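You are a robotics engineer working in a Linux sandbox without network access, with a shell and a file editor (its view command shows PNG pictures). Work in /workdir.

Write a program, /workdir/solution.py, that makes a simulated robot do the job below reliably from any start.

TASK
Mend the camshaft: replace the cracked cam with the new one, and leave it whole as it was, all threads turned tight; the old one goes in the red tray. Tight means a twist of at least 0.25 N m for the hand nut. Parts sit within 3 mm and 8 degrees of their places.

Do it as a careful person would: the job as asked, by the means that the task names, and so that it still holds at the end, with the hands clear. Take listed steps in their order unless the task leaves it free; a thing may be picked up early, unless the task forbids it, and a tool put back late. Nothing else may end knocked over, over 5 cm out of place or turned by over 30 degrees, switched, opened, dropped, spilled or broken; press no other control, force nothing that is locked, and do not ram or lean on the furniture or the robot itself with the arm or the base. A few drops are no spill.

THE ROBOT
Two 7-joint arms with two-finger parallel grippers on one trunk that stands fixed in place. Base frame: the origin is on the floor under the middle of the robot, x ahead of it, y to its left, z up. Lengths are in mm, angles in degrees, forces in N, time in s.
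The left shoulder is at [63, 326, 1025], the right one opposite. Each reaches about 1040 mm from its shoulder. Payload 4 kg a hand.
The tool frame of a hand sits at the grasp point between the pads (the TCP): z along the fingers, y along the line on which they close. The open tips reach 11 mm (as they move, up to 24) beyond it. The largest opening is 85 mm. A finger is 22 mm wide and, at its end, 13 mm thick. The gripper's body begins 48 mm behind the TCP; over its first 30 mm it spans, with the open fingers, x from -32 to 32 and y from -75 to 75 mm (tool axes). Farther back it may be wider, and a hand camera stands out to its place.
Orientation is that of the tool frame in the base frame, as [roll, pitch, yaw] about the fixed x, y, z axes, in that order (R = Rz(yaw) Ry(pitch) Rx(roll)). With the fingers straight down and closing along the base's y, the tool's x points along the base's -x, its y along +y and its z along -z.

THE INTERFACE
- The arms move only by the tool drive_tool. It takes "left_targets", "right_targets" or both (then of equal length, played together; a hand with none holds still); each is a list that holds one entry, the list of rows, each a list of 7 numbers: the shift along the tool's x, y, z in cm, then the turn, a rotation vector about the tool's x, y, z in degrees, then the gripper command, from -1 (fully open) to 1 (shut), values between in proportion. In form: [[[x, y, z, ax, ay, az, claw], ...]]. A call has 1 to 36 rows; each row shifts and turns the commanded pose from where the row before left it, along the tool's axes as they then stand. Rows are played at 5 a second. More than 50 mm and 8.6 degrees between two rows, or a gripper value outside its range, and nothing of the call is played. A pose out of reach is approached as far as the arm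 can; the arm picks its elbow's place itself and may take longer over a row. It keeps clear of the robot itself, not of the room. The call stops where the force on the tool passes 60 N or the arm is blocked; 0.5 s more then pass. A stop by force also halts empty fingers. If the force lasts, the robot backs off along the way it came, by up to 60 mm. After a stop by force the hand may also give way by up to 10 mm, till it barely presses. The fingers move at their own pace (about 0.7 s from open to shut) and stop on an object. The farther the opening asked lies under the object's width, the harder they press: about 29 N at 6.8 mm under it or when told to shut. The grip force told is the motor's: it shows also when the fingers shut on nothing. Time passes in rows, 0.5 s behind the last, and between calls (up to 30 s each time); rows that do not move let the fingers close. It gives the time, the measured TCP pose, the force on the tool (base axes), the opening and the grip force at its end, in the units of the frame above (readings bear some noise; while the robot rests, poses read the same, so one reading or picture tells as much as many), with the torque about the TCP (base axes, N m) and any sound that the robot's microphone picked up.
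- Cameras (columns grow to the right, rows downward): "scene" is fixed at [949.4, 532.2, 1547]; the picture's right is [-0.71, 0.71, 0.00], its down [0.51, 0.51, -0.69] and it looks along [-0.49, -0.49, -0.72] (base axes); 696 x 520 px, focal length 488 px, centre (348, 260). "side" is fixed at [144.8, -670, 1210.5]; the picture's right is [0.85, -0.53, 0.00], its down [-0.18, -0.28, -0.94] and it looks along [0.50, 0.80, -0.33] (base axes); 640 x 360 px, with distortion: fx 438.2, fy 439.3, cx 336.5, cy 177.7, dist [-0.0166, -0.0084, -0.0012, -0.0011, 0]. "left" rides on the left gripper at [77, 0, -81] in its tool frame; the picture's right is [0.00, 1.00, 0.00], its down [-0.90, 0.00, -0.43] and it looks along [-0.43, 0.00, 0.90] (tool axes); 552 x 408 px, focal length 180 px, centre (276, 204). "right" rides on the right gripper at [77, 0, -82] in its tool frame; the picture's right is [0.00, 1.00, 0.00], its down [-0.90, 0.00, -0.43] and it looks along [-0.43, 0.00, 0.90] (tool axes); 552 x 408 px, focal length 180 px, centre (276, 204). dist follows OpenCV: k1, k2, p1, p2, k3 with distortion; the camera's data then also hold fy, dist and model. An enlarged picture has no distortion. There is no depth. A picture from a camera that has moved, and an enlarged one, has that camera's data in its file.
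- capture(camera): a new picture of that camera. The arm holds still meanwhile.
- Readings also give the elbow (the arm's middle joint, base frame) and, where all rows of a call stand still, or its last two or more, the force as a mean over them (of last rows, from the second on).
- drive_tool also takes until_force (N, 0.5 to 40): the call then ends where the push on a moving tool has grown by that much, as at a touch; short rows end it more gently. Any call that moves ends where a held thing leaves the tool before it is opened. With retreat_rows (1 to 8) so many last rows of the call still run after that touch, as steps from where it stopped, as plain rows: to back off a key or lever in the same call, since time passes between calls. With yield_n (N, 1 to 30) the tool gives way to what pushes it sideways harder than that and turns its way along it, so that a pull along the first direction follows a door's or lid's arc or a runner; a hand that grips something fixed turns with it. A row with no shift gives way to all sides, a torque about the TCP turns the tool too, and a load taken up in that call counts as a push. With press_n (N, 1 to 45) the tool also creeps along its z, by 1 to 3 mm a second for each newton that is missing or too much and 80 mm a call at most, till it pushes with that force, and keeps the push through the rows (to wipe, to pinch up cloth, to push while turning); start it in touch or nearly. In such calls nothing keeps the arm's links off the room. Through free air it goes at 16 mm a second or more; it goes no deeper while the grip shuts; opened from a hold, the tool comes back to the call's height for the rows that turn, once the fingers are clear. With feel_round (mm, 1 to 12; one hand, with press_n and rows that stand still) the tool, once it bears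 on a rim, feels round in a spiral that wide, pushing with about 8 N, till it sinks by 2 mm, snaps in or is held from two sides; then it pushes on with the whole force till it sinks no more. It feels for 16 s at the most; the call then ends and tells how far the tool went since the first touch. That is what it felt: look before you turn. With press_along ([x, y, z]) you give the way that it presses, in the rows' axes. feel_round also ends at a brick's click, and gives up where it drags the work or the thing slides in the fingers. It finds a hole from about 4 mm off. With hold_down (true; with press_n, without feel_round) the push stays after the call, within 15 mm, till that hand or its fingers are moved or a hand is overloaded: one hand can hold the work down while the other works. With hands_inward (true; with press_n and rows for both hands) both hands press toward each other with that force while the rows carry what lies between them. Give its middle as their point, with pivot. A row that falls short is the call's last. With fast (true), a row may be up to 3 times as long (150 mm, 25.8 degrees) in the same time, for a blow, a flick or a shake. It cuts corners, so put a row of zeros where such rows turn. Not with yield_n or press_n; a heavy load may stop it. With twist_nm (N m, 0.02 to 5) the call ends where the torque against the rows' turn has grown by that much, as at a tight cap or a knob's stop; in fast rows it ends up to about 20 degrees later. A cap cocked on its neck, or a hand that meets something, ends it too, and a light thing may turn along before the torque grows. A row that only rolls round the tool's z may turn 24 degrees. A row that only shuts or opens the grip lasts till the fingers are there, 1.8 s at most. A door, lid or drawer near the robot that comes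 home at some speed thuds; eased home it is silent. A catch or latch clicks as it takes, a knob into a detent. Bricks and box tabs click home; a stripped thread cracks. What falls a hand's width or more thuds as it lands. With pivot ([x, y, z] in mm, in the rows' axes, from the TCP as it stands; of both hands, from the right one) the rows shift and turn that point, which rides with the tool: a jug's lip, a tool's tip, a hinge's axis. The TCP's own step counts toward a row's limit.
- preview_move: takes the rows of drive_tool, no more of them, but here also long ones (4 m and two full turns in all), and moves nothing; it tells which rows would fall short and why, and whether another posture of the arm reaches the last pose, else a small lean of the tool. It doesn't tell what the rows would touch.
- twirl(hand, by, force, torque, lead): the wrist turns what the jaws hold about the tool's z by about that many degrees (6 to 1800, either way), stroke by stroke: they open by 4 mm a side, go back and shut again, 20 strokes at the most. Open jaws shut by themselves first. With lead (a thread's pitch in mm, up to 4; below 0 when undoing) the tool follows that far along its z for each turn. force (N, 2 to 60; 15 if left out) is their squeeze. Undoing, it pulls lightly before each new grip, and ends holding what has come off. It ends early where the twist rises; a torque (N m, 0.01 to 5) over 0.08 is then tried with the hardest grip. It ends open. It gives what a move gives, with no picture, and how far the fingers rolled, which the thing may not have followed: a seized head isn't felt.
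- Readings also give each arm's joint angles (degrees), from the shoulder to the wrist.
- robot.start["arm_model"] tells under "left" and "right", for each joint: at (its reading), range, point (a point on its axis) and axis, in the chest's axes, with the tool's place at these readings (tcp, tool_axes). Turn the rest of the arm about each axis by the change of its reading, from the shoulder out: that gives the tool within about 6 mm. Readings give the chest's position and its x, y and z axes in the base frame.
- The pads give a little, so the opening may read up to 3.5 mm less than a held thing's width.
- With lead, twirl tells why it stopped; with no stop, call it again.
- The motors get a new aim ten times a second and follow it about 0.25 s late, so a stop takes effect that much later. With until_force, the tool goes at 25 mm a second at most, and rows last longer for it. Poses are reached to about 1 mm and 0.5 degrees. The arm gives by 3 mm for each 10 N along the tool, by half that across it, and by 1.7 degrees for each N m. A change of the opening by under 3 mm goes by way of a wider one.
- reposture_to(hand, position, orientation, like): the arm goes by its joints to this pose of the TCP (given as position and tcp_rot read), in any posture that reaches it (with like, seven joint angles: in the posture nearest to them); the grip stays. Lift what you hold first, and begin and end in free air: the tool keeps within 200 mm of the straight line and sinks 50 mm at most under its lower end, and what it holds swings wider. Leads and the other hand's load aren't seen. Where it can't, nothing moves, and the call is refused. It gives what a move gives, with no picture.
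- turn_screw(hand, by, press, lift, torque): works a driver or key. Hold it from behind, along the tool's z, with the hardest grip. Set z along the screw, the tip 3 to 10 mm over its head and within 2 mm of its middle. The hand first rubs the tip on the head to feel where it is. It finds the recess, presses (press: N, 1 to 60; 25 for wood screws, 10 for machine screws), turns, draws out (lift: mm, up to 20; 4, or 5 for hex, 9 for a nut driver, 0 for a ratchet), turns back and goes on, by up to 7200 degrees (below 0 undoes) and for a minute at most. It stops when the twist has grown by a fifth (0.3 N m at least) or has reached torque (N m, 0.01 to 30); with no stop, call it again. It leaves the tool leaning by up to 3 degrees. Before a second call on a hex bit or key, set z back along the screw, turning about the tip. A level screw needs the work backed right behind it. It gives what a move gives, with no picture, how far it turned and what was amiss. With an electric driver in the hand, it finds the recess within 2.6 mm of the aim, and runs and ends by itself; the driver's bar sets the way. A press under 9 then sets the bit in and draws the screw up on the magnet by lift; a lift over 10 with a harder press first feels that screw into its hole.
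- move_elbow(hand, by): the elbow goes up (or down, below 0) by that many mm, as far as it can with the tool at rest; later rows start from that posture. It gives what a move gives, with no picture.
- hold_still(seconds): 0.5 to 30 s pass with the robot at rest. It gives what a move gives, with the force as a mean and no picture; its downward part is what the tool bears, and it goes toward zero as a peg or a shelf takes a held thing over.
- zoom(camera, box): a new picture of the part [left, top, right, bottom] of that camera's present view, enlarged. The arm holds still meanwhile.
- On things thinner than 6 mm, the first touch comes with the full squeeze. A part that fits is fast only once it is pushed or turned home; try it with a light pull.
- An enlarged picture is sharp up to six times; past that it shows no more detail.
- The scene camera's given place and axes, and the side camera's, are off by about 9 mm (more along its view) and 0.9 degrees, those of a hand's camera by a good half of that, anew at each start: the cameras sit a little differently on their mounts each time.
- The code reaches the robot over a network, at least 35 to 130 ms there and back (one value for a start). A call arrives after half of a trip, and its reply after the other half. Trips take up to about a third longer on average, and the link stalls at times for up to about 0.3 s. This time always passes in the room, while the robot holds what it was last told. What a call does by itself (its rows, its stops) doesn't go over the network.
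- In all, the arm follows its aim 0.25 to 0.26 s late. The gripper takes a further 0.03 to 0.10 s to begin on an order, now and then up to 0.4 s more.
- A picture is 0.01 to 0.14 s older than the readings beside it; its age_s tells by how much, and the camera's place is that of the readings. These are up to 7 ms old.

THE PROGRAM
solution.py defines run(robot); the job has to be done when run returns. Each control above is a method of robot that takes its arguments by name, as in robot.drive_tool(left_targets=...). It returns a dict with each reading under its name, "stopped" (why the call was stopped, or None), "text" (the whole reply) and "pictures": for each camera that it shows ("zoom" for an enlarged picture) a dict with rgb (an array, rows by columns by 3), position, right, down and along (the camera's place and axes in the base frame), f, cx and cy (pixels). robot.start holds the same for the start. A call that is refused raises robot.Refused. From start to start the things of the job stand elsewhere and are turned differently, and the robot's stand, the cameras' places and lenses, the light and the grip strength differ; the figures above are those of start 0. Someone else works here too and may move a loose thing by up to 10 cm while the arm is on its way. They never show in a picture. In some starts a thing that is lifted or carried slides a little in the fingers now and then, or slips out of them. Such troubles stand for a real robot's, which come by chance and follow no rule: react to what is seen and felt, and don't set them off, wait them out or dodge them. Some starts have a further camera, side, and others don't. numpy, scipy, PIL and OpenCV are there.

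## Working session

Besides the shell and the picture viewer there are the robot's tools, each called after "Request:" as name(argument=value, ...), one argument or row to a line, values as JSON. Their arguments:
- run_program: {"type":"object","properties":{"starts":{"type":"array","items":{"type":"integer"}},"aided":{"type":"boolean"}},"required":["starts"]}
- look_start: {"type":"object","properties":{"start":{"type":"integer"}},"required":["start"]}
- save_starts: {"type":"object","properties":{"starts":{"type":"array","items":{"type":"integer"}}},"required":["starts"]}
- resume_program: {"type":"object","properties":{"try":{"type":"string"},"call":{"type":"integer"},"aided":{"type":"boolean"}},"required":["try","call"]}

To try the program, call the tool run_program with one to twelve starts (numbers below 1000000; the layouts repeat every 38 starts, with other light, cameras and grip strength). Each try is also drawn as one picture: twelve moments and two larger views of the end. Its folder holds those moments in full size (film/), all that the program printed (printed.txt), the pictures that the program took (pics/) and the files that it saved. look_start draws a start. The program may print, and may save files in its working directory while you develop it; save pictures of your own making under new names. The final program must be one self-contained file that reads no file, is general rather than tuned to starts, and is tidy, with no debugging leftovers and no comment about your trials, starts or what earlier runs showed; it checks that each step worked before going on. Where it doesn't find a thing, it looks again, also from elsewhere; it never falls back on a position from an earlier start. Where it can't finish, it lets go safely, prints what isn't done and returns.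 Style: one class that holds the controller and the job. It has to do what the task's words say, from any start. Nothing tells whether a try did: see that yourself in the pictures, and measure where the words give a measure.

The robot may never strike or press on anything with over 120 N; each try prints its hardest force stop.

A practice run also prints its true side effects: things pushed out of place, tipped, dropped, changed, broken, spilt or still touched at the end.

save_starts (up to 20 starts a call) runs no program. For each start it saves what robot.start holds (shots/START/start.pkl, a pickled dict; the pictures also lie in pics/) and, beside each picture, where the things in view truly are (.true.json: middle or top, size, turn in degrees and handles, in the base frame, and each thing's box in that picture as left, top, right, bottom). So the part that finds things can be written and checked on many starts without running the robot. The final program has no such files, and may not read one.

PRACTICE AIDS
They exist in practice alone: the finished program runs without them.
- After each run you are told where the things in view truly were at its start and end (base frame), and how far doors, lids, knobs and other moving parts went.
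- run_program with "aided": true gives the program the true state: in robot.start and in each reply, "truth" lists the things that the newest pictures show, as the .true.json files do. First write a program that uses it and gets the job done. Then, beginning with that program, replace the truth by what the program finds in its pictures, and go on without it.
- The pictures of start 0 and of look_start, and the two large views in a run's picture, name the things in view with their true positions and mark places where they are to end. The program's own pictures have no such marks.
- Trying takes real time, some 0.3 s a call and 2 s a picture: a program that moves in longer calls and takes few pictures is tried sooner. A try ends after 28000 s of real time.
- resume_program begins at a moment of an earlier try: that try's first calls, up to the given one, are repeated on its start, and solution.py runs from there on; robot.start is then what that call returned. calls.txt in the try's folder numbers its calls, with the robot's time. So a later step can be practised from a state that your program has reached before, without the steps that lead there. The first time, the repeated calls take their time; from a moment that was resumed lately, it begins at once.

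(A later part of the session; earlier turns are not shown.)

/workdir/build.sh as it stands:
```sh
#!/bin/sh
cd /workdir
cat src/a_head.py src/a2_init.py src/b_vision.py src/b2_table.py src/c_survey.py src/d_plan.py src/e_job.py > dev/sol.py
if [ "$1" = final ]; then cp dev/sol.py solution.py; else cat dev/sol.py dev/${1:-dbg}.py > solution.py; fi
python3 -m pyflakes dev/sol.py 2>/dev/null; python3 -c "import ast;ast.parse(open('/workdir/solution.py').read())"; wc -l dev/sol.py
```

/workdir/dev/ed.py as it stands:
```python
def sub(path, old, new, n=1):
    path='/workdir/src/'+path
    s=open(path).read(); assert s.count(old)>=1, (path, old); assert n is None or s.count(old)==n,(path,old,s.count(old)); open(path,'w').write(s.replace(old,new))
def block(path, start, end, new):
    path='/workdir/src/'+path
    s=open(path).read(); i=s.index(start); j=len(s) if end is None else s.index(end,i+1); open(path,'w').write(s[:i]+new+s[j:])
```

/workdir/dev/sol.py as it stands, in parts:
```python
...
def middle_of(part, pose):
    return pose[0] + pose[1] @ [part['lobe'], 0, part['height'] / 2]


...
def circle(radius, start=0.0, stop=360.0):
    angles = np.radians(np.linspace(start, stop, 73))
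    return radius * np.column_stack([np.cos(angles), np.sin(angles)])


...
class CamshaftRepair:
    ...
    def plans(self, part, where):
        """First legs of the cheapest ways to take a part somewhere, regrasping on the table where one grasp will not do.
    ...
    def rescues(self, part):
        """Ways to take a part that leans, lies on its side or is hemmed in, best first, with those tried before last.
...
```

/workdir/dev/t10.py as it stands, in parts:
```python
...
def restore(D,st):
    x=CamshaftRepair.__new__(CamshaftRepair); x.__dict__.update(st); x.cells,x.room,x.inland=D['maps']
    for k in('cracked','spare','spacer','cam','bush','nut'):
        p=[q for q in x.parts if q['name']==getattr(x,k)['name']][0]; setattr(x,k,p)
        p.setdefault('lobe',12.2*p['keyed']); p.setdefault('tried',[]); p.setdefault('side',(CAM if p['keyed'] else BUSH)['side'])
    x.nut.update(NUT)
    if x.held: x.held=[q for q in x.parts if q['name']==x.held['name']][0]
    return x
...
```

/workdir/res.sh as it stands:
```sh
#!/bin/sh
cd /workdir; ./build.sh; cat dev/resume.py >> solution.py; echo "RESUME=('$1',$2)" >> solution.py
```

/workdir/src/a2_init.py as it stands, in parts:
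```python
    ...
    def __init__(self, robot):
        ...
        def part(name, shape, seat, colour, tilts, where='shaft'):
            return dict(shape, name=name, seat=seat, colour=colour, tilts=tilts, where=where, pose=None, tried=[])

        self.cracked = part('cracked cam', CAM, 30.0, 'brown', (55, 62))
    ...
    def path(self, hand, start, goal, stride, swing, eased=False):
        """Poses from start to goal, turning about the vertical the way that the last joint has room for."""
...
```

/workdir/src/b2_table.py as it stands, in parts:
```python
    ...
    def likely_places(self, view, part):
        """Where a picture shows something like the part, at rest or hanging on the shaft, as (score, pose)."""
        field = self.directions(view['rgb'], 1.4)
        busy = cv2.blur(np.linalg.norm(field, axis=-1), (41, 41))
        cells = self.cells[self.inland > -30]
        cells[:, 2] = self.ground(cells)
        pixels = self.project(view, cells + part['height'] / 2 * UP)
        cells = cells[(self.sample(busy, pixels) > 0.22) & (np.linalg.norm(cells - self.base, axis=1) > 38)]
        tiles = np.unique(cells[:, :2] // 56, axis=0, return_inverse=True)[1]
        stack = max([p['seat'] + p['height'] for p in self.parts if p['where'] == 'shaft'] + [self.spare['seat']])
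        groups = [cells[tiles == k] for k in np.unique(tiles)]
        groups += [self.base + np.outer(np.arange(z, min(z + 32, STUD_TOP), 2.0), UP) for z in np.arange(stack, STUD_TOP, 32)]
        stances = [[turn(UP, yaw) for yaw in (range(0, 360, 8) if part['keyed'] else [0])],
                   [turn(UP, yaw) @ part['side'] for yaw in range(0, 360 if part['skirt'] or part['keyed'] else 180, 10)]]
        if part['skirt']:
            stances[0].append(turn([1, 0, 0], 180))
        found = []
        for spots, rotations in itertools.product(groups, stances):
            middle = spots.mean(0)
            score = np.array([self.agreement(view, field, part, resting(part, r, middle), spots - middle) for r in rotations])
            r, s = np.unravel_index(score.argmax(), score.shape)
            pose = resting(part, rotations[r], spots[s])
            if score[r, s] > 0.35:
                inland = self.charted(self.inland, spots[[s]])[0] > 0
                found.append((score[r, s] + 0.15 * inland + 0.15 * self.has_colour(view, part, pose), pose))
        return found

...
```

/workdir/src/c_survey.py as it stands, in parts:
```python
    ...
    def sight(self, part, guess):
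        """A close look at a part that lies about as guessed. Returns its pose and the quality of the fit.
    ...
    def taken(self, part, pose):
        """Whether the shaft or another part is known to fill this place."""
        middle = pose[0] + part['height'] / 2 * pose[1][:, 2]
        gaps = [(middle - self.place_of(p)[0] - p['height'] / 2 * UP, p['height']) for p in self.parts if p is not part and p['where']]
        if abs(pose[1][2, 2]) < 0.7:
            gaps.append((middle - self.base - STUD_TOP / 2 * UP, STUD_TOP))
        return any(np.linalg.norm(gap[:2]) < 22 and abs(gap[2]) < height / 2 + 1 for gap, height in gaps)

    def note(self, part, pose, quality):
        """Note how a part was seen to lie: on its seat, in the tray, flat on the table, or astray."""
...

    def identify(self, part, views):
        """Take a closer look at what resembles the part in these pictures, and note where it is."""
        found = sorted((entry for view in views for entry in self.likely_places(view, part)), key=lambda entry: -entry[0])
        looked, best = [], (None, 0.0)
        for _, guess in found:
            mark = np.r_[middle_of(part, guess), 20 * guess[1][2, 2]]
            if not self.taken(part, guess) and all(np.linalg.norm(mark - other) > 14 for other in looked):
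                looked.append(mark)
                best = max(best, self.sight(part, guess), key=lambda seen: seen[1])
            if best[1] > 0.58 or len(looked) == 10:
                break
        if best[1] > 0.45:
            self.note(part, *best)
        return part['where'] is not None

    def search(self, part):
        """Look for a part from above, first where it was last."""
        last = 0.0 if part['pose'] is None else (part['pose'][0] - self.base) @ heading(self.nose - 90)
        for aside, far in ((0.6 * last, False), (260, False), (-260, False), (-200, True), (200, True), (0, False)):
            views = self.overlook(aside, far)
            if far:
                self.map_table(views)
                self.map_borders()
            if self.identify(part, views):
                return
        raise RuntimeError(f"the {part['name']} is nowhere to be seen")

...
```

Request:
run_program(
  starts=[112,113,114,115,116,117,118,119],
  aided=true,
)

```text
start 112: the program ran to its end; ended at 1242 s after 338 calls; force stops 0; side effects: none; picture: runs/023_start112/film.png
truly, at the start (base frame, mm): cam middle [621.0, 174.0, 748.0], turned -75.0 degrees; spacer tube middle [635.0, 0.0, 816.0], turned -90.0 degrees; cam middle [623.0, 0.0, 854.0], turned -90.0 degrees; bearing bush middle [635.0, 0.0, 870.0], turned -90.0 degrees; hand nut middle [635.0, 0.0, 890.0], turned -90.0 degrees; cracked cam middle [623.0, 0.0, 778.0], turned -90.0 degrees; worn tray top [741.0, -329.0, 744.0], turned -123.0 degrees
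truly, at the end (base frame, mm): cam middle [623.0, 0.0, 778.0], turned -90.0 degrees; spacer tube middle [634.0, 0.0, 816.0], turned 76.0 degrees; cam middle [623.0, 0.0, 854.0], turned -90.0 degrees; bearing bush middle [635.0, 1.0, 870.0], turned -91.0 degrees; hand nut middle [635.0, 0.0, 890.0], turned 50.0 degrees; cracked cam middle [727.0, -331.0, 752.0], turned -90.0 degrees; worn tray top [741.0, -329.0, 744.0], turned -123.0 degrees
Done: the new cam is in, the hand nut is tight and the cracked cam lies in the tray.
{'the spacer tube slipped out of the finge': 1, 'the upper cam slipped out of the fingers': 1, 'neither hand can take the upper cam to t': 1}

start 113: the program ran to its end; ended at 1525 s after 438 calls; force stops 0; side effects: none; picture: runs/023_start113/film.png
truly, at the start (base frame, mm): cam middle [622.0, 119.0, 748.0], turned -18.0 degrees; spacer tube middle [585.0, 0.0, 816.0], turned -90.0 degrees; cam middle [573.0, 0.0, 854.0], turned -90.0 degrees; bearing bush middle [585.0, 0.0, 870.0], turned -90.0 degrees; hand nut middle [585.0, 0.0, 890.0], turned -90.0 degrees; cracked cam middle [573.0, 0.0, 778.0], turned -90.0 degrees; worn tray top [570.0, -258.0, 744.0], turned -86.0 degrees
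truly, at the end (base frame, mm): cam middle [573.0, 0.0, 778.0], turned -90.0 degrees; spacer tube middle [585.0, 1.0, 816.0], turned 91.0 degrees; cam middle [573.0, 0.0, 854.0], turned -90.0 degrees; bearing bush middle [585.0, 0.0, 870.0], turned 88.0 degrees; hand nut middle [585.0, 0.0, 890.0], turned 54.0 degrees; cracked cam middle [561.0, -250.0, 752.0], turned -140.0 degrees; worn tray top [570.0, -258.0, 744.0], turned -86.0 degrees; red tray middle [570.0, -258.0, 757.0], turned -86.0 degrees
Done: the new cam is in, the hand nut is tight and the cracked cam lies in the tray.
{'the spacer tube slipped out of the finge': 1, 'the cracked cam slipped out of the finge': 1, 'the new cam slipped out of the fingers': 2, 'neither hand can take the new cam to the': 1}

start 114: the program ran to its end; ended at 2837 s after 1156 calls; force stops 0; side effects: none; picture: runs/023_start114/film.png
truly, at the start (base frame, mm): cam middle [664.0, 342.0, 748.0], turned -168.0 degrees; spacer tube middle [585.0, 50.0, 816.0], turned -90.0 degrees; cam middle [573.0, 50.0, 854.0], turned -90.0 degrees; bearing bush middle [585.0, 50.0, 870.0], turned -90.0 degrees; hand nut middle [585.0, 50.0, 890.0], turned -90.0 degrees; cracked cam middle [573.0, 50.0, 778.0], turned -90.0 degrees; worn tray top [600.0, -203.0, 744.0], turned -96.0 degrees; red tray middle [600.0, -203.0, 757.0], turned -96.0 degrees
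truly, at the end (base frame, mm): cam middle [573.0, 50.0, 778.0], turned -90.0 degrees; spacer tube middle [946.0, -175.0, 770.0], turned -136.0 degrees; cam middle [550.0, 383.0, 748.0], turned -70.0 degrees; bearing bush middle [549.0, 278.0, 748.0], turned -90.0 degrees; hand nut middle [583.0, 194.0, 752.0], turned 139.0 degrees; cracked cam middle [591.0, -193.0, 752.0], turned -130.0 degrees; worn tray top [600.0, -203.0, 744.0], turned -96.0 degrees
Not done: the spacer tube is not on the shaft.
Not done: the upper cam is not on the shaft.
Not done: the bearing bush is not on the shaft.
Not done: the hand nut is not on the shaft.
Not done: the hand nut is not tight.
{'the hand nut slipped out of the fingers': 1, 'the spacer tube slipped out of the finge': 1, 'neither hand can get at the spacer tube': 14}

start 115: the program ran to its end; ended at 1302 s after 365 calls; force stops 0; side effects: none; picture: runs/023_start115/film.png
truly, at the start (base frame, mm): cam middle [594.0, 260.0, 748.0], turned -109.0 degrees; spacer tube middle [635.0, 50.0, 816.0], turned -90.0 degrees; cam middle [623.0, 50.0, 854.0], turned -90.0 degrees; bearing bush middle [635.0, 50.0, 870.0], turned -90.0 degrees; hand nut middle [635.0, 50.0, 890.0], turned -90.0 degrees; cracked cam middle [623.0, 50.0, 778.0], turned -90.0 degrees; worn tray top [692.0, -198.0, 744.0], turned -97.0 degrees
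truly, at the end (base frame, mm): cam middle [623.0, 51.0, 778.0], turned -90.0 degrees; spacer tube middle [635.0, 51.0, 816.0], turned -89.0 degrees; cam middle [623.0, 51.0, 854.0], turned -90.0 degrees; bearing bush middle [634.0, 50.0, 870.0], turned 97.0 degrees; hand nut middle [635.0, 50.0, 890.0], turned 67.0 degrees; cracked cam middle [683.0, -200.0, 752.0], turned -80.0 degrees; worn tray top [692.0, -198.0, 744.0], turned -97.0 degrees
Done: the new cam is in, the hand nut is tight and the cracked cam lies in the tray.
{'the bearing bush slipped out of the fing': 1, 'the new cam slipped out of the fingers': 1}

start 116: the program ran to its end; ended at 1248 s after 348 calls; force stops 0; side effects: none; picture: runs/023_start116/film.png
truly, at the start (base frame, mm): cam middle [587.0, 224.0, 748.0], turned -31.0 degrees; spacer tube middle [535.0, -100.0, 816.0], turned -90.0 degrees; cam middle [523.0, -100.0, 854.0], turned -90.0 degrees; bearing bush middle [535.0, -100.0, 870.0], turned -90.0 degrees; hand nut middle [535.0, -100.0, 890.0], turned -90.0 degrees; cracked cam middle [523.0, -100.0, 778.0], turned -90.0 degrees; worn tray top [485.0, -307.0, 744.0], turned -103.0 degrees; red tray middle [485.0, -307.0, 757.0], turned -103.0 degrees
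truly, at the end (base frame, mm): cam middle [523.0, -100.0, 778.0], turned -90.0 degrees; spacer tube middle [535.0, -99.0, 816.0], turned -74.0 degrees; cam middle [523.0, -100.0, 854.0], turned -90.0 degrees; bearing bush middle [536.0, -100.0, 870.0], turned -91.0 degrees; hand nut middle [535.0, -100.0, 890.0], turned 69.0 degrees; cracked cam middle [476.0, -315.0, 752.0], turned -60.0 degrees; worn tray top [485.0, -307.0, 744.0], turned -103.0 degrees; red tray middle [485.0, -307.0, 757.0], turned -103.0 degrees
Done: the new cam is in, the hand nut is tight and the cracked cam lies in the tray.
{'the hand nut slipped out of the fingers': 1, 'the cracked cam slipped out of the finge': 1, 'the spacer tube slipped out of the finge': 1}

start 117: the program ran to its end; ended at 1071 s after 291 calls; force stops 0; side effects: none; picture: runs/023_start117/film.png
truly, at the start (base frame, mm): cam middle [730.0, 59.0, 748.0], turned 79.0 degrees; spacer tube middle [635.0, -100.0, 816.0], turned -90.0 degrees; cam middle [623.0, -100.0, 854.0], turned -90.0 degrees; bearing bush middle [635.0, -100.0, 870.0], turned -90.0 degrees; hand nut middle [635.0, -100.0, 890.0], turned -90.0 degrees; cracked cam middle [623.0, -100.0, 778.0], turned -90.0 degrees; worn tray top [712.0, -363.0, 744.0], turned -84.0 degrees
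truly, at the end (base frame, mm): cam middle [623.0, -100.0, 778.0], turned -90.0 degrees; spacer tube middle [635.0, -101.0, 816.0], turned -89.0 degrees; cam middle [622.0, -100.0, 854.0], turned -90.0 degrees; bearing bush middle [635.0, -100.0, 870.0], turned -87.0 degrees; hand nut middle [635.0, -100.0, 890.0], turned -45.0 degrees; cracked cam middle [687.0, -384.0, 752.0], turned -2.0 degrees; worn tray top [712.0, -363.0, 744.0], turned -84.0 degrees
Done: the new cam is in, the hand nut is tight and the cracked cam lies in the tray.
{'the hand nut slipped out of the fingers': 1, 'the cracked cam slipped out of the finge': 1, 'the spacer tube slipped out of the finge': 1}

start 118: the program ran to its end; ended at 1077 s after 299 calls; force stops 0; side effects: none; picture: runs/023_start118/film.png
truly, at the start (base frame, mm): cam middle [441.0, 341.0, 748.0], turned -10.0 degrees; spacer tube middle [485.0, 50.0, 816.0], turned -90.0 degrees; cam middle [473.0, 50.0, 854.0], turned -90.0 degrees; bearing bush middle [485.0, 50.0, 870.0], turned -90.0 degrees; hand nut middle [485.0, 50.0, 890.0], turned -90.0 degrees; cracked cam middle [473.0, 50.0, 778.0], turned -90.0 degrees; worn tray top [492.0, -234.0, 744.0], turned -74.0 degrees; red tray middle [492.0, -234.0, 757.0], turned -74.0 degrees
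truly, at the end (base frame, mm): cam middle [473.0, 51.0, 778.0], turned -90.0 degrees; spacer tube middle [485.0, 51.0, 816.0], turned 173.0 degrees; cam middle [473.0, 51.0, 854.0], turned -90.0 degrees; bearing bush middle [485.0, 51.0, 870.0], turned -95.0 degrees; hand nut middle [485.0, 50.0, 890.0], turned 78.0 degrees; cracked cam middle [482.0, -227.0, 752.0], turned -120.0 degrees; worn tray top [492.0, -234.0, 744.0], turned -74.0 degrees; red tray middle [492.0, -234.0, 757.0], turned -74.0 degrees
Done: the new cam is in, the hand nut is tight and the cracked cam lies in the tray.
{'the spacer tube slipped out of the finge': 1}

start 119: the program ran to its end; ended at 1433 s after 395 calls; force stops 0; side effects: none; picture: runs/023_start119/film.png
truly, at the start (base frame, mm): cam middle [661.0, 339.0, 748.0], turned -10.0 degrees; spacer tube middle [685.0, 50.0, 816.0], turned -90.0 degrees; cam middle [673.0, 50.0, 854.0], turned -90.0 degrees; bearing bush middle [685.0, 50.0, 870.0], turned -90.0 degrees; hand nut middle [685.0, 50.0, 890.0], turned -90.0 degrees; cracked cam middle [673.0, 50.0, 778.0], turned -90.0 degrees; worn tray top [692.0, -277.0, 744.0], turned -84.0 degrees
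truly, at the end (base frame, mm): cam middle [673.0, 51.0, 778.0], turned -90.0 degrees; spacer tube middle [684.0, 50.0, 816.0], turned -91.0 degrees; cam middle [673.0, 51.0, 854.0], turned -90.0 degrees; bearing bush middle [686.0, 50.0, 870.0], turned -92.0 degrees; hand nut middle [685.0, 50.0, 890.0], turned -171.0 degrees; cracked cam middle [704.0, -272.0, 752.0], turned 120.0 degrees; worn tray top [692.0, -277.0, 744.0], turned -84.0 degrees
Done: the new cam is in, the hand nut is tight and the cracked cam lies in the tray.
{'the cracked cam slipped out of the finge': 1, 'the new cam slipped out of the fingers': 1, 'the hand nut slipped out of the fingers': 1}
```

View /workdir/runs/023_start114/film.png

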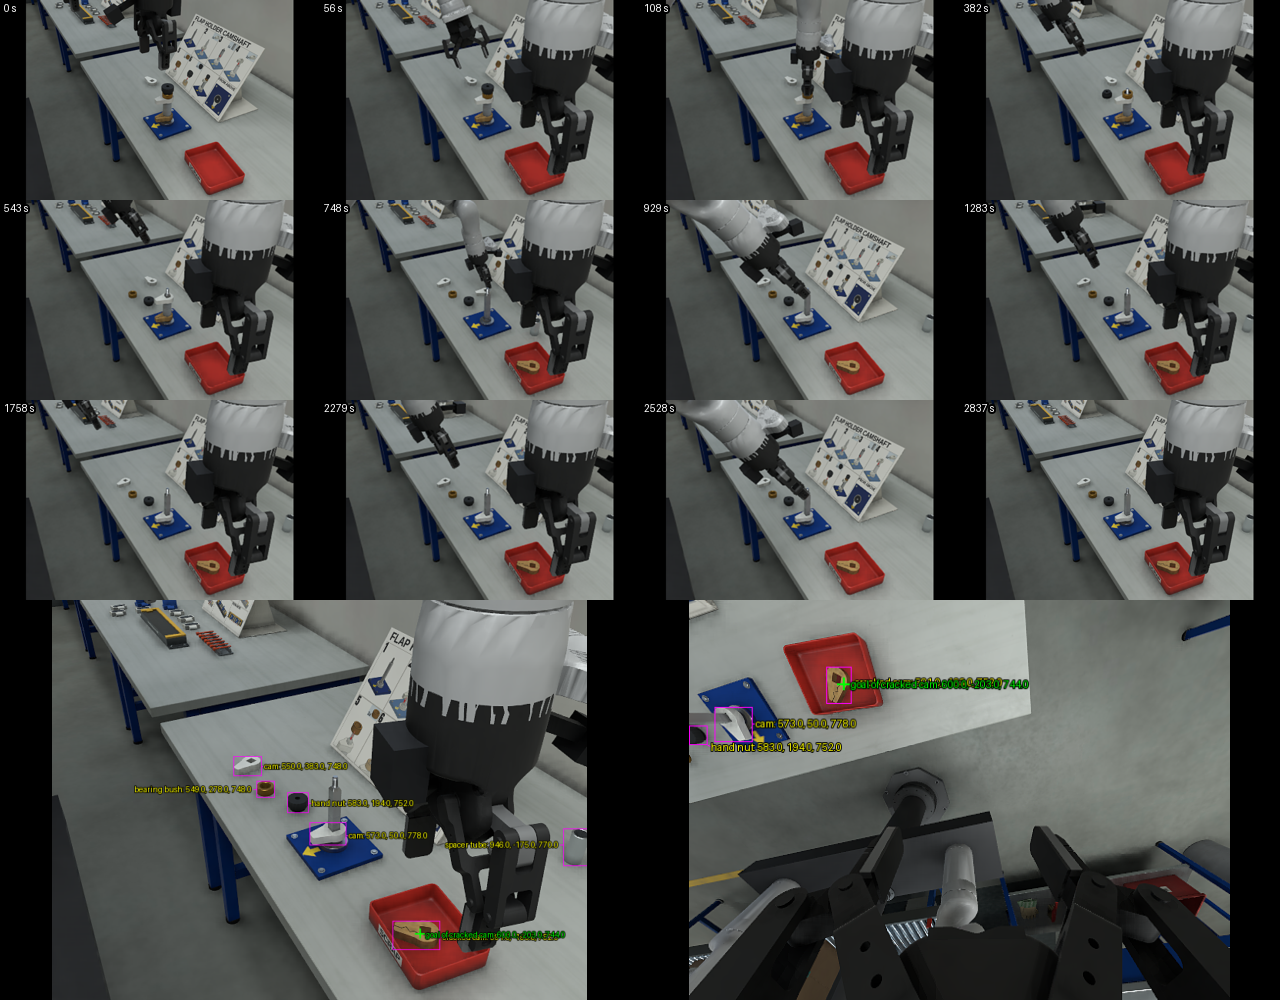

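```bash
cd /workdir && grep -n -A42 "DROP spacer" runs/023_start114/trace.txt | cut -c1-200; grep -h -B4 -A6 "EXC.*neither hand can take" runs/023_start11[23]/trace.txt | cut -c1-200
```

```text
135:[819 #256] #### DROP spacer tube [  1.8  -1.  168.9]
136-[820 #257] EXC RuntimeError('the spacer tube slipped out of the fingers') 
137-[820 #258] engage left False True
138-[825 #262] overlook (np.float64(-0.5931046998061622), False) 2
139-[825 #263] sight spacer tube None q 0.0 [-46.7 195.6  -0. ] shift [-2.7 -8.4 -0. ] axis [-0.0, 0.0, 1.0]
140-[825 #264] sight spacer tube None q 0.23 [ -7.2 140.7  -0. ] shift [ 0.8  4.7 -0. ] axis [-0.0, -0.0, 1.0]
141-[825 #265] sight spacer tube None q 0.17 [-26.4 298.7   0. ] shift [ 1.6 -1.3  0. ] axis [0.0, -0.0, 1.0]
142-[825 #266] sight spacer tube None q 0.23 [-34.3 223.7  15. ] shift [ 4.  -0.1 -0. ] axis [0.37, 0.93, 0.0]
143-[825 #267] sight spacer tube None q 0.0 [-66.7  47.5  23. ] shift [-0.7  3.5  0. ] axis [0.99, -0.02, 0.11]
144-[825 #268] sight spacer tube None q 0.19 [-19.1 327.6  15. ] shift [ 3.9 -6.4  0. ] axis [0.19, 0.98, 0.0]
145-[825 #269] sight spacer tube None q 0.24 [-16.5 120.8   0. ] shift [-0.5  0.8  0. ] axis [-0.0, 0.0, 1.0]
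146-[825 #270] sight spacer tube None q 0.0 [-66.7 -47.6  22.3] shift [-0.7 -3.6 -0.7] axis [0.99, 0.01, 0.11]
147-[825 #271] sight spacer tube None q 0.0 [   2.2 -230.6    4. ] shift [ 2.2  1.4 -0. ] axis [0.0, 0.0, 1.0]
148-[825 #272] sight spacer tube None q 0.0 [ -36.7 -196.    19. ] shift [-2.7  4.  -0. ] axis [0.99, -0.1, 0.0]
149-[825 #273] engage left False True
150-[857 #277] overlook (260, False) 2
151-[857 #278] sight spacer tube None q 0.0 [-41.4 234.1  -0. ] shift [ 2.6  6.1 -0. ] axis [-0.0, -0.0, 1.0]
152-[857 #279] sight spacer tube None q 0.21 [ -7.6 147.9  -0. ] shift [-3.6 -4.1 -0. ] axis [0.0, -0.0, 1.0]
153-[857 #280] sight spacer tube None q 0.2 [-27.6 324.    0. ] shift [ 0.4 -8.   0. ] axis [0.0, 0.0, 1.0]
154-[857 #281] sight spacer tube None q 0.0 [-67.   -3.4  21.4] shift [-1.   8.6 -1.6] axis [0.99, 0.0, 0.11]
155-[857 #282] sight spacer tube None q 0.0 [166.1 184.9  -0. ] shift [-1.9  0.9 -0. ] axis [0.0, 0.0, 1.0]
156-[857 #283] sight spacer tube None q 0.0 [188.5  63.8  20.8] shift [14.7 -4.   5.8] axis [0.15, 0.97, -0.18]
157-[857 #284] sight spacer tube None q 0.0 [-66.9  58.   23. ] shift [-0.9  2.  -0. ] axis [1.0, 0.0, 0.0]
158-[857 #285] sight spacer tube None q 0.0 [ -36.  -185.6   15. ] shift [ 1.5 -4.4 -0. ] axis [0.99, 0.17, 0.0]
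159-[857 #286] sight spacer tube None q 0.31 [ 81.5 -72.1  15. ] shift [ 7.3 36.1 -0. ] axis [-0.93, -0.36, 0.0]
160-[857 #287] sight spacer tube None q 0.0 [  15.3 -171.8   11.5] shift [ 7.3 24.2  7.5] axis [-0.05, -0.66, 0.75]
161-[888 #290] engage right False True
162-[892 #294] overlook (-260, False) 2
163-[892 #295] sight spacer tube None q 0.0 [-43.5 175.3  -0. ] shift [ 0.5 -4.7 -0. ] axis [-0.0, -0.0, 1.0]
164-[892 #296] sight spacer tube None q 0.23 [-39.6 228.4  15. ] shift [-2.4 -2.1 -0. ] axis [0.18, 0.98, -0.0]
165-[892 #297] sight spacer tube None q 0.0 [-66.2   7.6  23. ] shift [-0.2 -8.4  0. ] axis [1.0, 0.02, 0.0]
166-[892 #298] sight spacer tube None q 0.19 [49.5 51.8 15. ] shift [-4.2 -0.  -0. ] axis [0.33, 0.95, 0.0]
167-[892 #299] sight spacer tube None q 0.0 [ -7.3 -59.   26.6] shift [-0.8  2.2  3.6] axis [-0.99, 0.04, -0.1]
168-[892 #300] sight spacer tube None q 0.24 [ 11.  127.7   8.4] shift [19.  15.7  8.4] axis [-0.46, -0.48, 0.75]
169-[892 #301] sight spacer tube None q 0.19 [ 53.5 -58.8  15. ] shift [ 0.5  0.5 -0. ] axis [0.83, 0.56, 0.0]
170-[892 #302] sight spacer tube None q 0.17 [-40.2 -19.    8. ] shift [-4.2 -3.  -0. ] axis [0.0, 0.0, 1.0]
171-[892 #303] sight spacer tube None q 0.18 [  5.  146.4  15. ] shift [ 6.2 -0.  -0. ] axis [0.16, 0.99, 0.0]
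172-[892 #304] sight spacer tube None q 0.0 [  17.3 -203.    26. ] shift [-4.2  2.2  7. ] axis [-0.98, 0.11, -0.16]
173-[892 #305] engage right False True
174-[930 #309] overlook (-200, True) 2
175-[930 #310] sight spacer tube None q 0.49 [ 362.5 -223.9   -0.1] shift [-1.5  0.1 -0.1] axis [0.0, -0.0, 1.0]
176-[930 #311] sight spacer tube None q 0.32 [ 354.7 -223.5   15. ] shift [0.7 4.5 0. ] axis [1.0, -0.04, 0.0]
177-[930 #312] sight spacer tube None q 0.52 [504.9 -79.9  10.3] shift [ 2.6  0.3 -4.7] axis [-0.19, 0.97, 0.12]
[843 #254] engage right False True
[848 #258] overlook (np.float64(-36.80594071368792), False) 2
[848 #259] sight upper cam None q 0.73 [-19.2 -99.9   0. ] shift [0.8 0.1 0. ] axis [-0.0, 0.0, 1.0]
[848 #259] == transfer upper cam table -> shaft [-19.2 -99.9   0. ] 180
[848 #259] EXC RuntimeError('neither hand can take the upper cam to the shaft') 
[848 #259] == rescue upper cam [-19.2 -99.9   0. ] axis [0.0, 0.0, 1.0]
[848 #260] engage right False True
[848 #260] pick upper cam z [0.0, 0.0, -1.0] az -90 66.4
[898 #263] sight upper cam astray q 0.79 [-19.6 -99.9  -0. ] shift [-0.4 -0.  -0. ] axis [-0.0, -0.0, 1.0]
[908 #267] picked True 66.1 42.4 [43.9, 58.4, 43.4, 74.6, -41.2, 62.8, -86.1]
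[910 #269] fit_held upper cam q 0.75 shift [-1.2  0.5 -0.1] rot [0.  0.  0.2]
--
[941 #276] engage left False True
[944 #280] overlook (np.float64(1.8568164666925875), False) 2
[944 #281] sight new cam None q 0.58 [137.6  86.7   0. ] shift [ 1.6 -1.3  0. ] axis [-0.0, -0.0, 1.0]
[944 #281] == transfer new cam table -> shaft [137.6  86.7   0. ] -82
[944 #281] EXC RuntimeError('neither hand can take the new cam to the shaft') 
[944 #281] == rescue new cam [137.6  86.7   0. ] axis [0.0, 0.0, 1.0]
[944 #282] engage left False True
[944 #282] pick new cam z [0.26, 0.03, -0.97] az 8 66.4
[994 #285] sight new cam astray q 0.74 [137.2  86.9   0.1] shift [-0.4  0.2  0.1] axis [-0.0, 0.0, 1.0]
[1003 #289] picked True 66.4 42.1 [24.3, 59.9, 0.3, 58.4, 10.0, 49.5, -37.5]
[1005 #291] fit_held new cam q 0.7 shift [-0.3  3.2  0. ] rot [0.  0.1 0.4]
```

```bash
cd /workdir && sed -n '178,400p' runs/023_start114/trace.txt | grep -v "q 0\.[0-3]" | cut -c1-170 | head -50; cat dev/show.py | head -40
```

```text
[930 #317] sight spacer tube None q 0.4 [488.5 -83.3  12.6] shift [ 6.2  0.9 -2.4] axis [-0.19, 0.98, 0.11]
[930 #319] sight spacer tube None q 0.47 [559.5 -70.4  11.5] shift [ 1.2 -2.2 -3.5] axis [-0.19, 0.97, 0.12]
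[930 #319] == rescue spacer tube [504.9 -79.9  10.3] axis [-0.19, 0.97, 0.12]
[930 #319] EXC RuntimeError('neither hand can get at the spacer tube') 
[967 #322] engage left False True
[973 #326] overlook (np.float64(-47.96868735832546), False) 2
[973 #337] engage left False True
[1009 #341] overlook (260, False) 2
[1040 #354] engage right False True
[1044 #358] overlook (-260, False) 2
[1044 #369] engage right False True
[1069 #373] overlook (-200, True) 2
[1069 #374] sight spacer tube None q 0.48 [ 362.3 -224.2   -0.1] shift [-1.7 -0.2 -0.1] axis [-0.0, -0.0, 1.0]
[1069 #376] sight spacer tube None q 0.52 [504.9 -79.8  10.2] shift [ 6.6  0.4 -4.8] axis [-0.19, 0.97, 0.12]
[1069 #382] sight spacer tube None q 0.48 [548.3 -11.7  18.1] shift [-10.   56.5   3.1] axis [0.19, -0.97, -0.11]
[1069 #383] == rescue spacer tube [504.9 -79.8  10.2] axis [-0.19, 0.97, 0.12]
[1069 #383] EXC RuntimeError('neither hand can get at the spacer tube') 
[1106 #386] reposture_to left None [58.1, 4.6, 4.4, 99.4, 19.3, 64.0, -60.5]
[1106 #387] engage left False True
[1110 #391] overlook (np.float64(-47.906243071490756), False) 2
[1110 #402] engage left False True
[1140 #406] overlook (260, False) 2
[1171 #419] engage right False True
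[1175 #423] overlook (-260, False) 2
[1175 #434] engage right False True
[1206 #438] overlook (-200, True) 2
[1206 #439] sight spacer tube None q 0.47 [ 361.6 -223.9   -0.1] shift [ 1.6  0.1 -0.1] axis [-0.0, -0.0, 1.0]
[1206 #441] sight spacer tube None q 0.5 [504.1 -79.8  10.2] shift [-10.1  -3.6  -4.8] axis [-0.19, 0.97, 0.12]
[1206 #444] sight spacer tube None q 0.4 [480.9 -23.7  18.6] shift [-9.4 56.4  3.6] axis [0.19, -0.97, -0.12]
[1206 #448] sight spacer tube None q 0.41 [378.5 -91.4   9.2] shift [-7.8  8.8 -5.8] axis [-0.17, 0.97, 0.17]
[1206 #448] == rescue spacer tube [504.1 -79.8  10.2] axis [-0.19, 0.97, 0.12]
[1206 #448] EXC RuntimeError('neither hand can get at the spacer tube') 
[1247 #451] engage left False True
[1253 #455] overlook (np.float64(-47.90229202022492), False) 2
[1253 #466] engage left False True
[1291 #470] overlook (260, False) 2
[1325 #483] engage right False True
[1329 #487] overlook (-260, False) 2
[1329 #498] engage right False True
[1366 #502] overlook (-200, True) 2
[1366 #503] sight spacer tube None q 0.49 [ 362.3 -224.1   -0.1] shift [ 2.3 -0.1 -0.1] axis [0.0, -0.0, 1.0]
[1366 #505] sight spacer tube None q 0.51 [504.6 -79.7  10.4] shift [-9.7 -3.5 -4.6] axis [-0.19, 0.97, 0.12]
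[1366 #510] sight spacer tube None q 0.41 [378.7 -91.3   9.3] shift [-7.5  8.9 -5.7] axis [-0.17, 0.97, 0.17]
[1366 #512] sight spacer tube None q 0.47 [559.9 -69.9  11.4] shift [ 1.6 -1.7 -3.6] axis [-0.19, 0.97, 0.11]
[1366 #512] == rescue spacer tube [504.6 -79.7  10.4] axis [-0.19, 0.97, 0.12]
[1366 #512] EXC RuntimeError('neither hand can get at the spacer tube') 
[1404 #515] engage left False True
[1410 #519] overlook (np.float64(-47.820691126819305), False) 2
[1410 #530] engage left False True
[1445 #534] overlook (260, False) 2

import pickle,cv2,numpy as np,sys
sys.path.insert(0,'/workdir/dev')
from sol import *
SH={'cracked cam':CAM,'new cam':CAM,'upper cam':CAM,'spacer tube':SPACER,'bearing bush':BUSH,'hand nut':NUT}
def draw(v,name,pose,txt,w=400):
    x=CamshaftRepair.__new__(CamshaftRepair)
    im=np.ascontiguousarray(v['rgb'][...,::-1]).copy()
    pts,_=x.edges(SH[name],pose,v['eye'],3.0)
    for p in x.project(v,pts@pose[1].T+pose[0]): cv2.circle(im,tuple(int(round(c)) for c in np.clip(p,-999,9999)),1,(0,255,0),-1)
    im=cv2.resize(im,(w,int(w*.74)),interpolation=cv2.INTER_AREA); cv2.putText(im,txt,(4,16),0,0.5,(0,255,255),1); return im
def mont(ims,n=4):
    while len(ims)%n: ims.append(ims[0]*0)
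    cv2.imwrite('/workdir/dev/m.png',np.vstack([np.hstack(ims[k:k+n]) for k in range(0,len(ims),n)]))
if __name__=='__main__':
    ims=[]
    for a in sys.argv[1:]:
        run,*sel=a.split(':'); L=pickle.load(open(f'/workdir/runs/{run}/log.pkl','rb'))['log']
        for e in L:
            if e[0] in('held','rest') and (not sel or any(s==str(e[1]) or s==e[3].split()[0] for s in sel[0].split(','))):
                ims.append(draw(e[2],e[3],e[-1][0],f"{run[4:]} #{e[1]} {e[0]} {e[-1][1]:.2f}"))
    mont(ims)
```

```bash
cd /workdir && cat > /tmp/e5.py <<'E'
import sys; sys.path.insert(0,'/workdir/dev')
from ed import *
block('c_survey.py','    def identify(self','    def search(','''    def identify(self, part, views):
        """Take a closer look at what resembles the part in these pictures, and note where it is.

        A place that has been followed up before counts less.
        """
        found = sorted((entry for view in views for entry in self.likely_places(view, part)), key=lambda entry: -entry[0])
        looked, best, rank = [], None, -np.inf
        for _, guess in found:
            mark = np.r_[middle_of(part, guess), 20 * guess[1][2, 2]]
            if not self.taken(part, guess) and all(np.linalg.norm(mark - other) > 14 for other in looked):
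                looked.append(mark)
                pose, quality = self.sight(part, guess)
                doubt = 0.1 * sum(np.linalg.norm(middle_of(part, pose) - lead) < 50 for lead in part['leads'])
                if quality > 0.45 and quality - doubt > rank:
                    best, rank = (pose, quality), quality - doubt
            if rank > 0.58 or len(looked) == 10:
                break
        if best:
            part['leads'].append(middle_of(part, best[0]))
            self.note(part, *best)
        return part['where'] is not None

''')
sub('a2_init.py',"where=where, pose=None, tried=[])","where=where,\n                        pose=None, tried=[], leads=[])")
sub('b2_table.py','''        cells = self.cells[self.inland > -30]
''','''        reach = np.min([np.linalg.norm((self.cells - shoulder)[..., :2], axis=-1) for shoulder in self.shoulder.values()], axis=0)
        cells = self.cells[(self.inland > -30) & (reach < 990)]
''')
s=open('/workdir/dev/t10.py').read()
open('/workdir/dev/t10.py','w').write(s.replace("p.setdefault('tried',[]);","p.setdefault('tried',[]); p.setdefault('leads',[]);"))
E
python3 /tmp/e5.py && ./build.sh && cat dev/resume.py && cat > /tmp/c.py <<'E'
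import sys; sys.path.insert(0,'/workdir/dev')
from t10 import *
D=pickle.load(open('/workdir/runs/023_start114/log.pkl','rb'))
x=restore(D,D['end']); 
im=np.clip(x.inland*1.5+128,0,255).astype(np.uint8); im=cv2.cvtColor(im,cv2.COLOR_GRAY2BGR); im[np.abs(x.inland)<5]=(0,0,255)
for p in ([362,-224],[505,-80]): cv2.circle(im,(int(180+p[0]/4),int(180+p[1]/4)),3,(0,255,0))
ov=[e for e in D['log'] if e[0]=='over' and e[1]==309][0][2]
cv2.imwrite('/workdir/dev/m.png',np.hstack([cv2.resize(im,(408,408))]+[cv2.resize(v['rgb'][...,::-1],(552,408)) for v in ov]))
p=x.spacer; p.update(where='table',pose=(x.base+[362,-224,0],np.eye(3)),tried=[]); t=time.time()
print(next(x.plans(p,'shaft'),None),time.time()-t); print([(w[0],w[1],w[3][1][:,2]) for w in x.rescues(p)][:4])
E
python3 /tmp/c.py
```

```text
1506 dev/sol.py

def run(robot):
    name,n=RESUME
    D=_pk.load(open(f'/workdir/runs/{name}/log.pkl','rb'))
    st=[e[2] for e in D['log'] if e[0]=='state' and e[1]==n][0]
    x=Dev.__new__(Dev); x.__dict__.update(st); x.cells,x.room,x.inland=D['maps']; x.first=D['first']; x.robot=Count(robot); Dev.N=n; x.SET=[]
    for p in x.parts: p.setdefault('side',(CAM if p['keyed'] else BUSH)['side'])
    x.now.update({k:v for k,v in robot.start.items() if k!='pictures'}); x.aim={h:x.pose(h) for h in HANDS}
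    finish(x)
('right', True, (55, 0.0), np.float64(0.0), 'table', (array([ 739.5, -153.8,  741.3]), array([[ 0.8, -0.6,  0. ],
       [ 0.6,  0.8,  0. ],
       [ 0. ,  0. ,  1. ]])), np.float64(40.00441974143112)) 0.7530355453491211
[('right', False, array([ 0.8,  0. , -0.6])), ('right', False, array([ 0.9,  0. , -0.4])), ('right', False, array([ 0.7,  0.2, -0.7])), ('right', False, array([ 0.8,  0.5, -0.4]))]
```

View /workdir/dev/m.png

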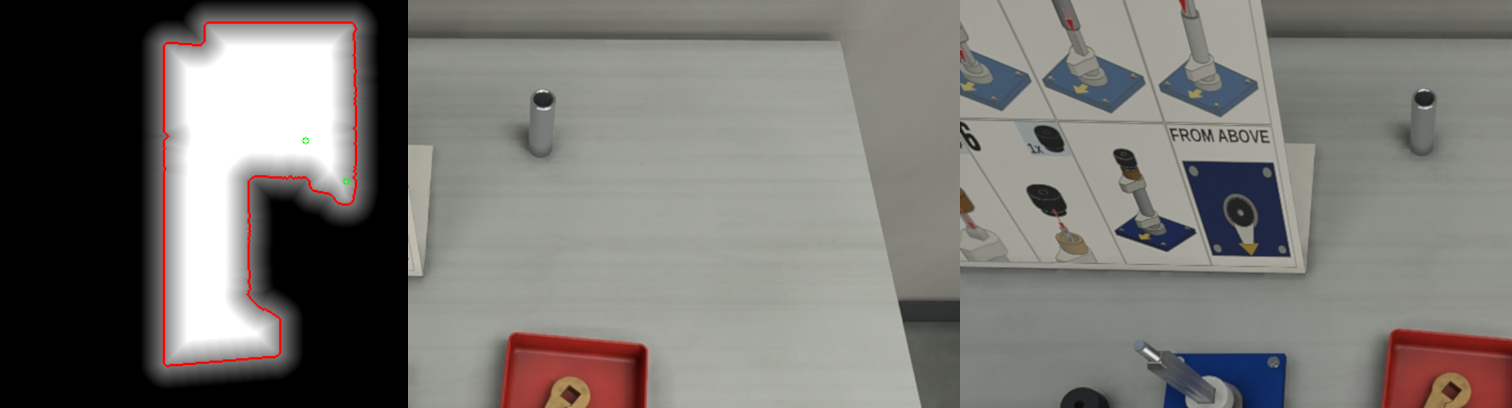

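```bash
cd /workdir && sed -i "s/    for p in x.parts: p.setdefault('side'.*/    for p in x.parts: p.setdefault('leads',[])/" dev/resume.py && sh res.sh 023_start114 257 && sed -n '256,258p' runs/023_start114/calls.txt
```

```text
1506 dev/sol.py
256 819.2 s drive_tool
257 820.4 s drive_tool
258 820.8 s preview_move
```

Request:
resume_program(
  try="023_start114",
  call=257,
  aided=true,
)

```text
start 114: the program ran to its end; ended at 3673 s after 755 calls; force stops 0; side effects: none; picture: runs/024_start114/film.png
truly, at the start (base frame, mm): cam middle [664.0, 342.0, 748.0], turned -168.0 degrees; spacer tube middle [585.0, 50.0, 816.0], turned -90.0 degrees; cam middle [573.0, 50.0, 854.0], turned -90.0 degrees; bearing bush middle [585.0, 50.0, 870.0], turned -90.0 degrees; hand nut middle [585.0, 50.0, 890.0], turned -90.0 degrees; cracked cam middle [573.0, 50.0, 778.0], turned -90.0 degrees; worn tray top [600.0, -203.0, 744.0], turned -96.0 degrees; red tray middle [600.0, -203.0, 757.0], turned -96.0 degrees
truly, at the end (base frame, mm): cam middle [573.0, 50.0, 778.0], turned -90.0 degrees; spacer tube middle [585.0, 51.0, 816.0], turned -61.0 degrees; cam middle [572.0, 50.0, 854.0], turned -90.0 degrees; bearing bush middle [586.0, 50.0, 870.0], turned -90.0 degrees; hand nut middle [157.0, 66.0, 66.0], turned -67.0 degrees; cracked cam middle [591.0, -192.0, 752.0], turned -131.0 degrees; worn tray top [600.0, -203.0, 744.0], turned -96.0 degrees
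Not done: the hand nut is not on the shaft.
Not done: the hand nut is not tight.
{'the hand nut is nowhere to be seen': 7}
```

```bash
cd /workdir && grep -v "q 0\.[0-3]" runs/024_start114/trace.txt | grep -v "still\|TOUCH" | cut -c1-170 | head -70; grep -n -A22 "DROP hand nut" runs/023_start114/trace.txt | cut -c1-170
```

```text
[824 #258] engage left False True
[830 #262] overlook (np.float64(-0.5931046998061622), False) 2
[830 #264] sight spacer tube None q 0.62 [ 214.3 -222.6   14.9] shift [ 3.   0.4 -0.1] axis [-0.7, 0.72, 0.0]
[830 #264] == rescue spacer tube [ 214.3 -222.6   14.9] axis [-0.7, 0.72, 0.0]
[830 #265] engage left False True
[830 #265] pick spacer tube z [0.4, -0.41, -0.82] az 134 30.0
[854 #269] sight spacer tube astray q 0.64 [ 213.9 -223.1   15. ] shift [-0.4 -0.5  0. ] axis [-0.69, 0.72, 0.0]
[863 #273] picked True 30.1 29.1 [38.3, 66.2, 22.2, 54.4, -50.9, 34.6, -132.6]
[865 #275] fit_held spacer tube q 0.67 shift [ 0.1 -0.4 -0.1] rot [-0. -0.  1.]
[884 #287] reposture_to left None [19.1, 35.8, -3.5, 74.4, -57.1, 40.7, 80.2]
[884 #288] engage left False True
[884 #288] lay table [ 155.4 -204.3    0. ] -66 1.0
[887 #290] fit_held spacer tube q 0.59 shift [-2.1 -1.1 -0. ] rot [ 0.2  0.1 -0. ]
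[892 #292] bear_down 0.0 rests at -0.8
[896 #295] sight spacer tube table q 0.63 [ 156.  -203.8   -4.2] shift [ 0.6  0.5 -4.2] axis [-0.0, -0.0, 1.0]
[896 #295] == transfer spacer tube table -> shaft [ 156.  -203.8    0. ] -65
[906 #300] engage right False True
[906 #300] pick spacer tube z [0.05, 0.5, -0.87] az 85 30.0
[914 #303] sight spacer tube table q 0.52 [ 155.7 -204.2   -0.2] shift [-0.3 -0.4 -0.2] axis [0.0, -0.0, 1.0]
[922 #307] picked True 30.1 28.5 [-0.7, 63.4, -6.1, 48.4, -26.5, 66.8, 93.3]
[928 #309] fit_held spacer tube q 0.57 shift [-1.2 -0.5 -0.1] rot [-0.1 -0.1  0. ]
[938 #311] slide to 49.0 True [ 0.1  0.3 49. ]
[939 #312] bear_down 46.0 rests at 0.1
[945 #314] == transfer upper cam table -> shaft [-23.5 336.7   0. ] -160
[956 #319] reposture_to left None [2.8, -3.9, 1.7, 111.6, 15.1, 44.8, -29.3]
[956 #320] engage left False True
[956 #320] pick upper cam z [0.47, 0.17, -0.87] az 20 42.0
[961 #323] sight upper cam table q 0.78 [-23.7 335.7   0. ] shift [-0.2 -1.   0. ] axis [-0.0, 0.0, 1.0]
[969 #327] picked True 41.6 28.3 [20.8, 39.6, 28.6, 125.6, 32.8, -11.8, -56.9]
[973 #329] fit_held upper cam q 0.7 shift [0.1 0.5 0.2] rot [-0.   0.1  0.4]
[980 #331] slide to 109.0 True [ -0.   0. 109.]
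[981 #332] bear_down 106.0 rests at 0.2
[986 #334] == transfer bearing bush table -> shaft [-36.2 228.2   0. ] -180
[986 #335] engage left False True
[986 #335] pick bearing bush z [0.43, -0.25, -0.87] az -30 36.0
[992 #338] sight bearing bush table q 0.6 [-37.3 228.7  -0. ] shift [-1.2  0.5 -0. ] axis [-0.0, -0.0, 1.0]
[1001 #342] picked True 36.0 28.3 [-20.3, 39.7, -20.9, 124.4, 34.4, -8.0, 1.5]
[1004 #344] fit_held bearing bush q 0.66 shift [ 0.3  0.2 -0.1] rot [-0. -0. -0.]
[1010 #346] slide to 125.0 True [  0.1   0.1 124.9]
[1011 #347] bear_down 122.0 rests at -0.3
[1016 #349] == transfer hand nut table -> shaft [ -0.  145.1   0. ] 140
[1016 #350] engage left False True
[1016 #350] pick hand nut z [0.0, 0.0, -1.0] az -50 42.0
[1022 #353] picked False 62.0 0.0 [-2.5, 49.7, -30.2, 83.4, 28.0, 54.3, 14.8]
[1022 #354] engage left False True
[1028 #358] overlook (np.float64(87.08614404163671), False) 2
[1028 #366] engage left False True
[1068 #370] overlook (260, False) 2
[1068 #374] sight hand nut None q 0.43 [  51.1 -120.2   19.2] shift [-3.   7.6 -1.8] axis [-0.44, 0.87, 0.23]
[1119 #383] reposture_to right None [28.8, -13.7, 1.5, 116.0, 11.8, 58.9, -31.7]
[1119 #384] engage right False True
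[1123 #388] overlook (-260, False) 2
[1123 #397] engage right False True
[1166 #401] overlook (-200, True) 2
[1206 #410] engage left False True
[1210 #414] overlook (200, True) 2
[1210 #416] sight hand nut None q 0.4 [ 61.2 -95.7  16.2] shift [ 1.1 -0.4 -4.8] axis [-0.45, 0.8, 0.39]
[1210 #417] sight hand nut None q 0.43 [188.2 125.4  22.5] shift [ 2.2 25.2  1.5] axis [-0.14, -0.99, 0.06]
[1210 #420] engage left False True
[1251 #424] overlook (0, False) 2
[1251 #430] EXC RuntimeError('the hand nut is nowhere to be seen') 
[1251 #431] engage left False True
[1286 #435] overlook (np.float64(87.08614404163671), False) 2
[1286 #445] engage left False True
[1334 #449] overlook (260, False) 2
[1396 #462] engage right False True
[1400 #466] overlook (-260, False) 2
[1400 #468] sight hand nut None q 0.41 [ 53.  108.   14.7] shift [ -1.  -10.4  -6.3] axis [-0.3, -0.73, 0.61]
[1400 #475] engage right False True
[1440 #479] overlook (-200, True) 2
21:[335 #61] #### DROP hand nut [  5.1  55.2 167.6]
22-[337 #62] EXC RuntimeError('the hand nut slipped out of the fingers') 
23-[337 #63] engage left False True
24-[341 #67] overlook (np.float64(33.13621665201222), False) 2
25-[341 #68] sight hand nut None q 0.59 [ 16.8 199.3  24. ] shift [ 0.8 -0.7 -0. ] axis [0.0, 0.0, -1.0]
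26-[341 #68] == rescue hand nut [ 16.8 199.3  24. ] axis [0.0, 0.0, -1.0]
27-[341 #69] engage left False True
28-[341 #69] pick hand nut z [-0.3, -0.3, -0.91] az 45 42.0
29-[389 #72] sight hand nut astray q 0.74 [ 16.8 198.5  23.8] shift [ 0.  -0.8 -0.2] axis [0.0, 0.0, -1.0]
30-[398 #76] picked True 41.6 28.9 [0.2, 59.7, 3.4, 60.5, -19.9, 79.4, -35.9]
31-[398 #77] fit_held hand nut q 0.65 shift [ 0.  -1.1 -0. ] rot [ 0. -0. -0.]
32-[398 #78] lay table [-42.4 169.8  21. ] -32 -0.0
33-[418 #80] fit_held hand nut q 0.61 shift [-0.8 -0.8  2.2] rot [ 1.7 -1.1 -0.1]
34-[423 #82]   stop stopped in row 12 (left hand): TOUCH [538.  214.2 763.5] [-0.4, -0.6, 0.3] 41.6 
35-[423 #82] bear_down 21.0 rests at -0.2
36-[428 #85] sight hand nut table q 0.56 [-47.8 172.5  20.8] shift [-5.4  2.6 -0.2] axis [0.54, 0.84, 0.0]
37-[428 #85] == rescue hand nut [-47.8 172.5  20.8] axis [0.54, 0.84, 0.0]
38-[447 #90] reposture_to left None [-8.8, 29.1, 0.7, 71.5, -26.3, 103.0, -48.7]
39-[447 #91] engage left False True
40-[447 #91] pick hand nut z [-0.31, -0.48, -0.82] az 57 42.0
41-[452 #94] sight hand nut astray q 0.68 [-47.3 172.7  20.6] shift [ 0.5  0.2 -0.2] axis [0.53, 0.85, 0.0]
42-[463 #98] picked True 40.9 28.2 [-6.7, 56.8, 0.3, 74.0, -28.1, 74.8, -37.2]
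43-[463 #99] fit_held hand nut q 0.62 shift [-0.9  1.3 -0.2] rot [-0.  0. -3.]
```

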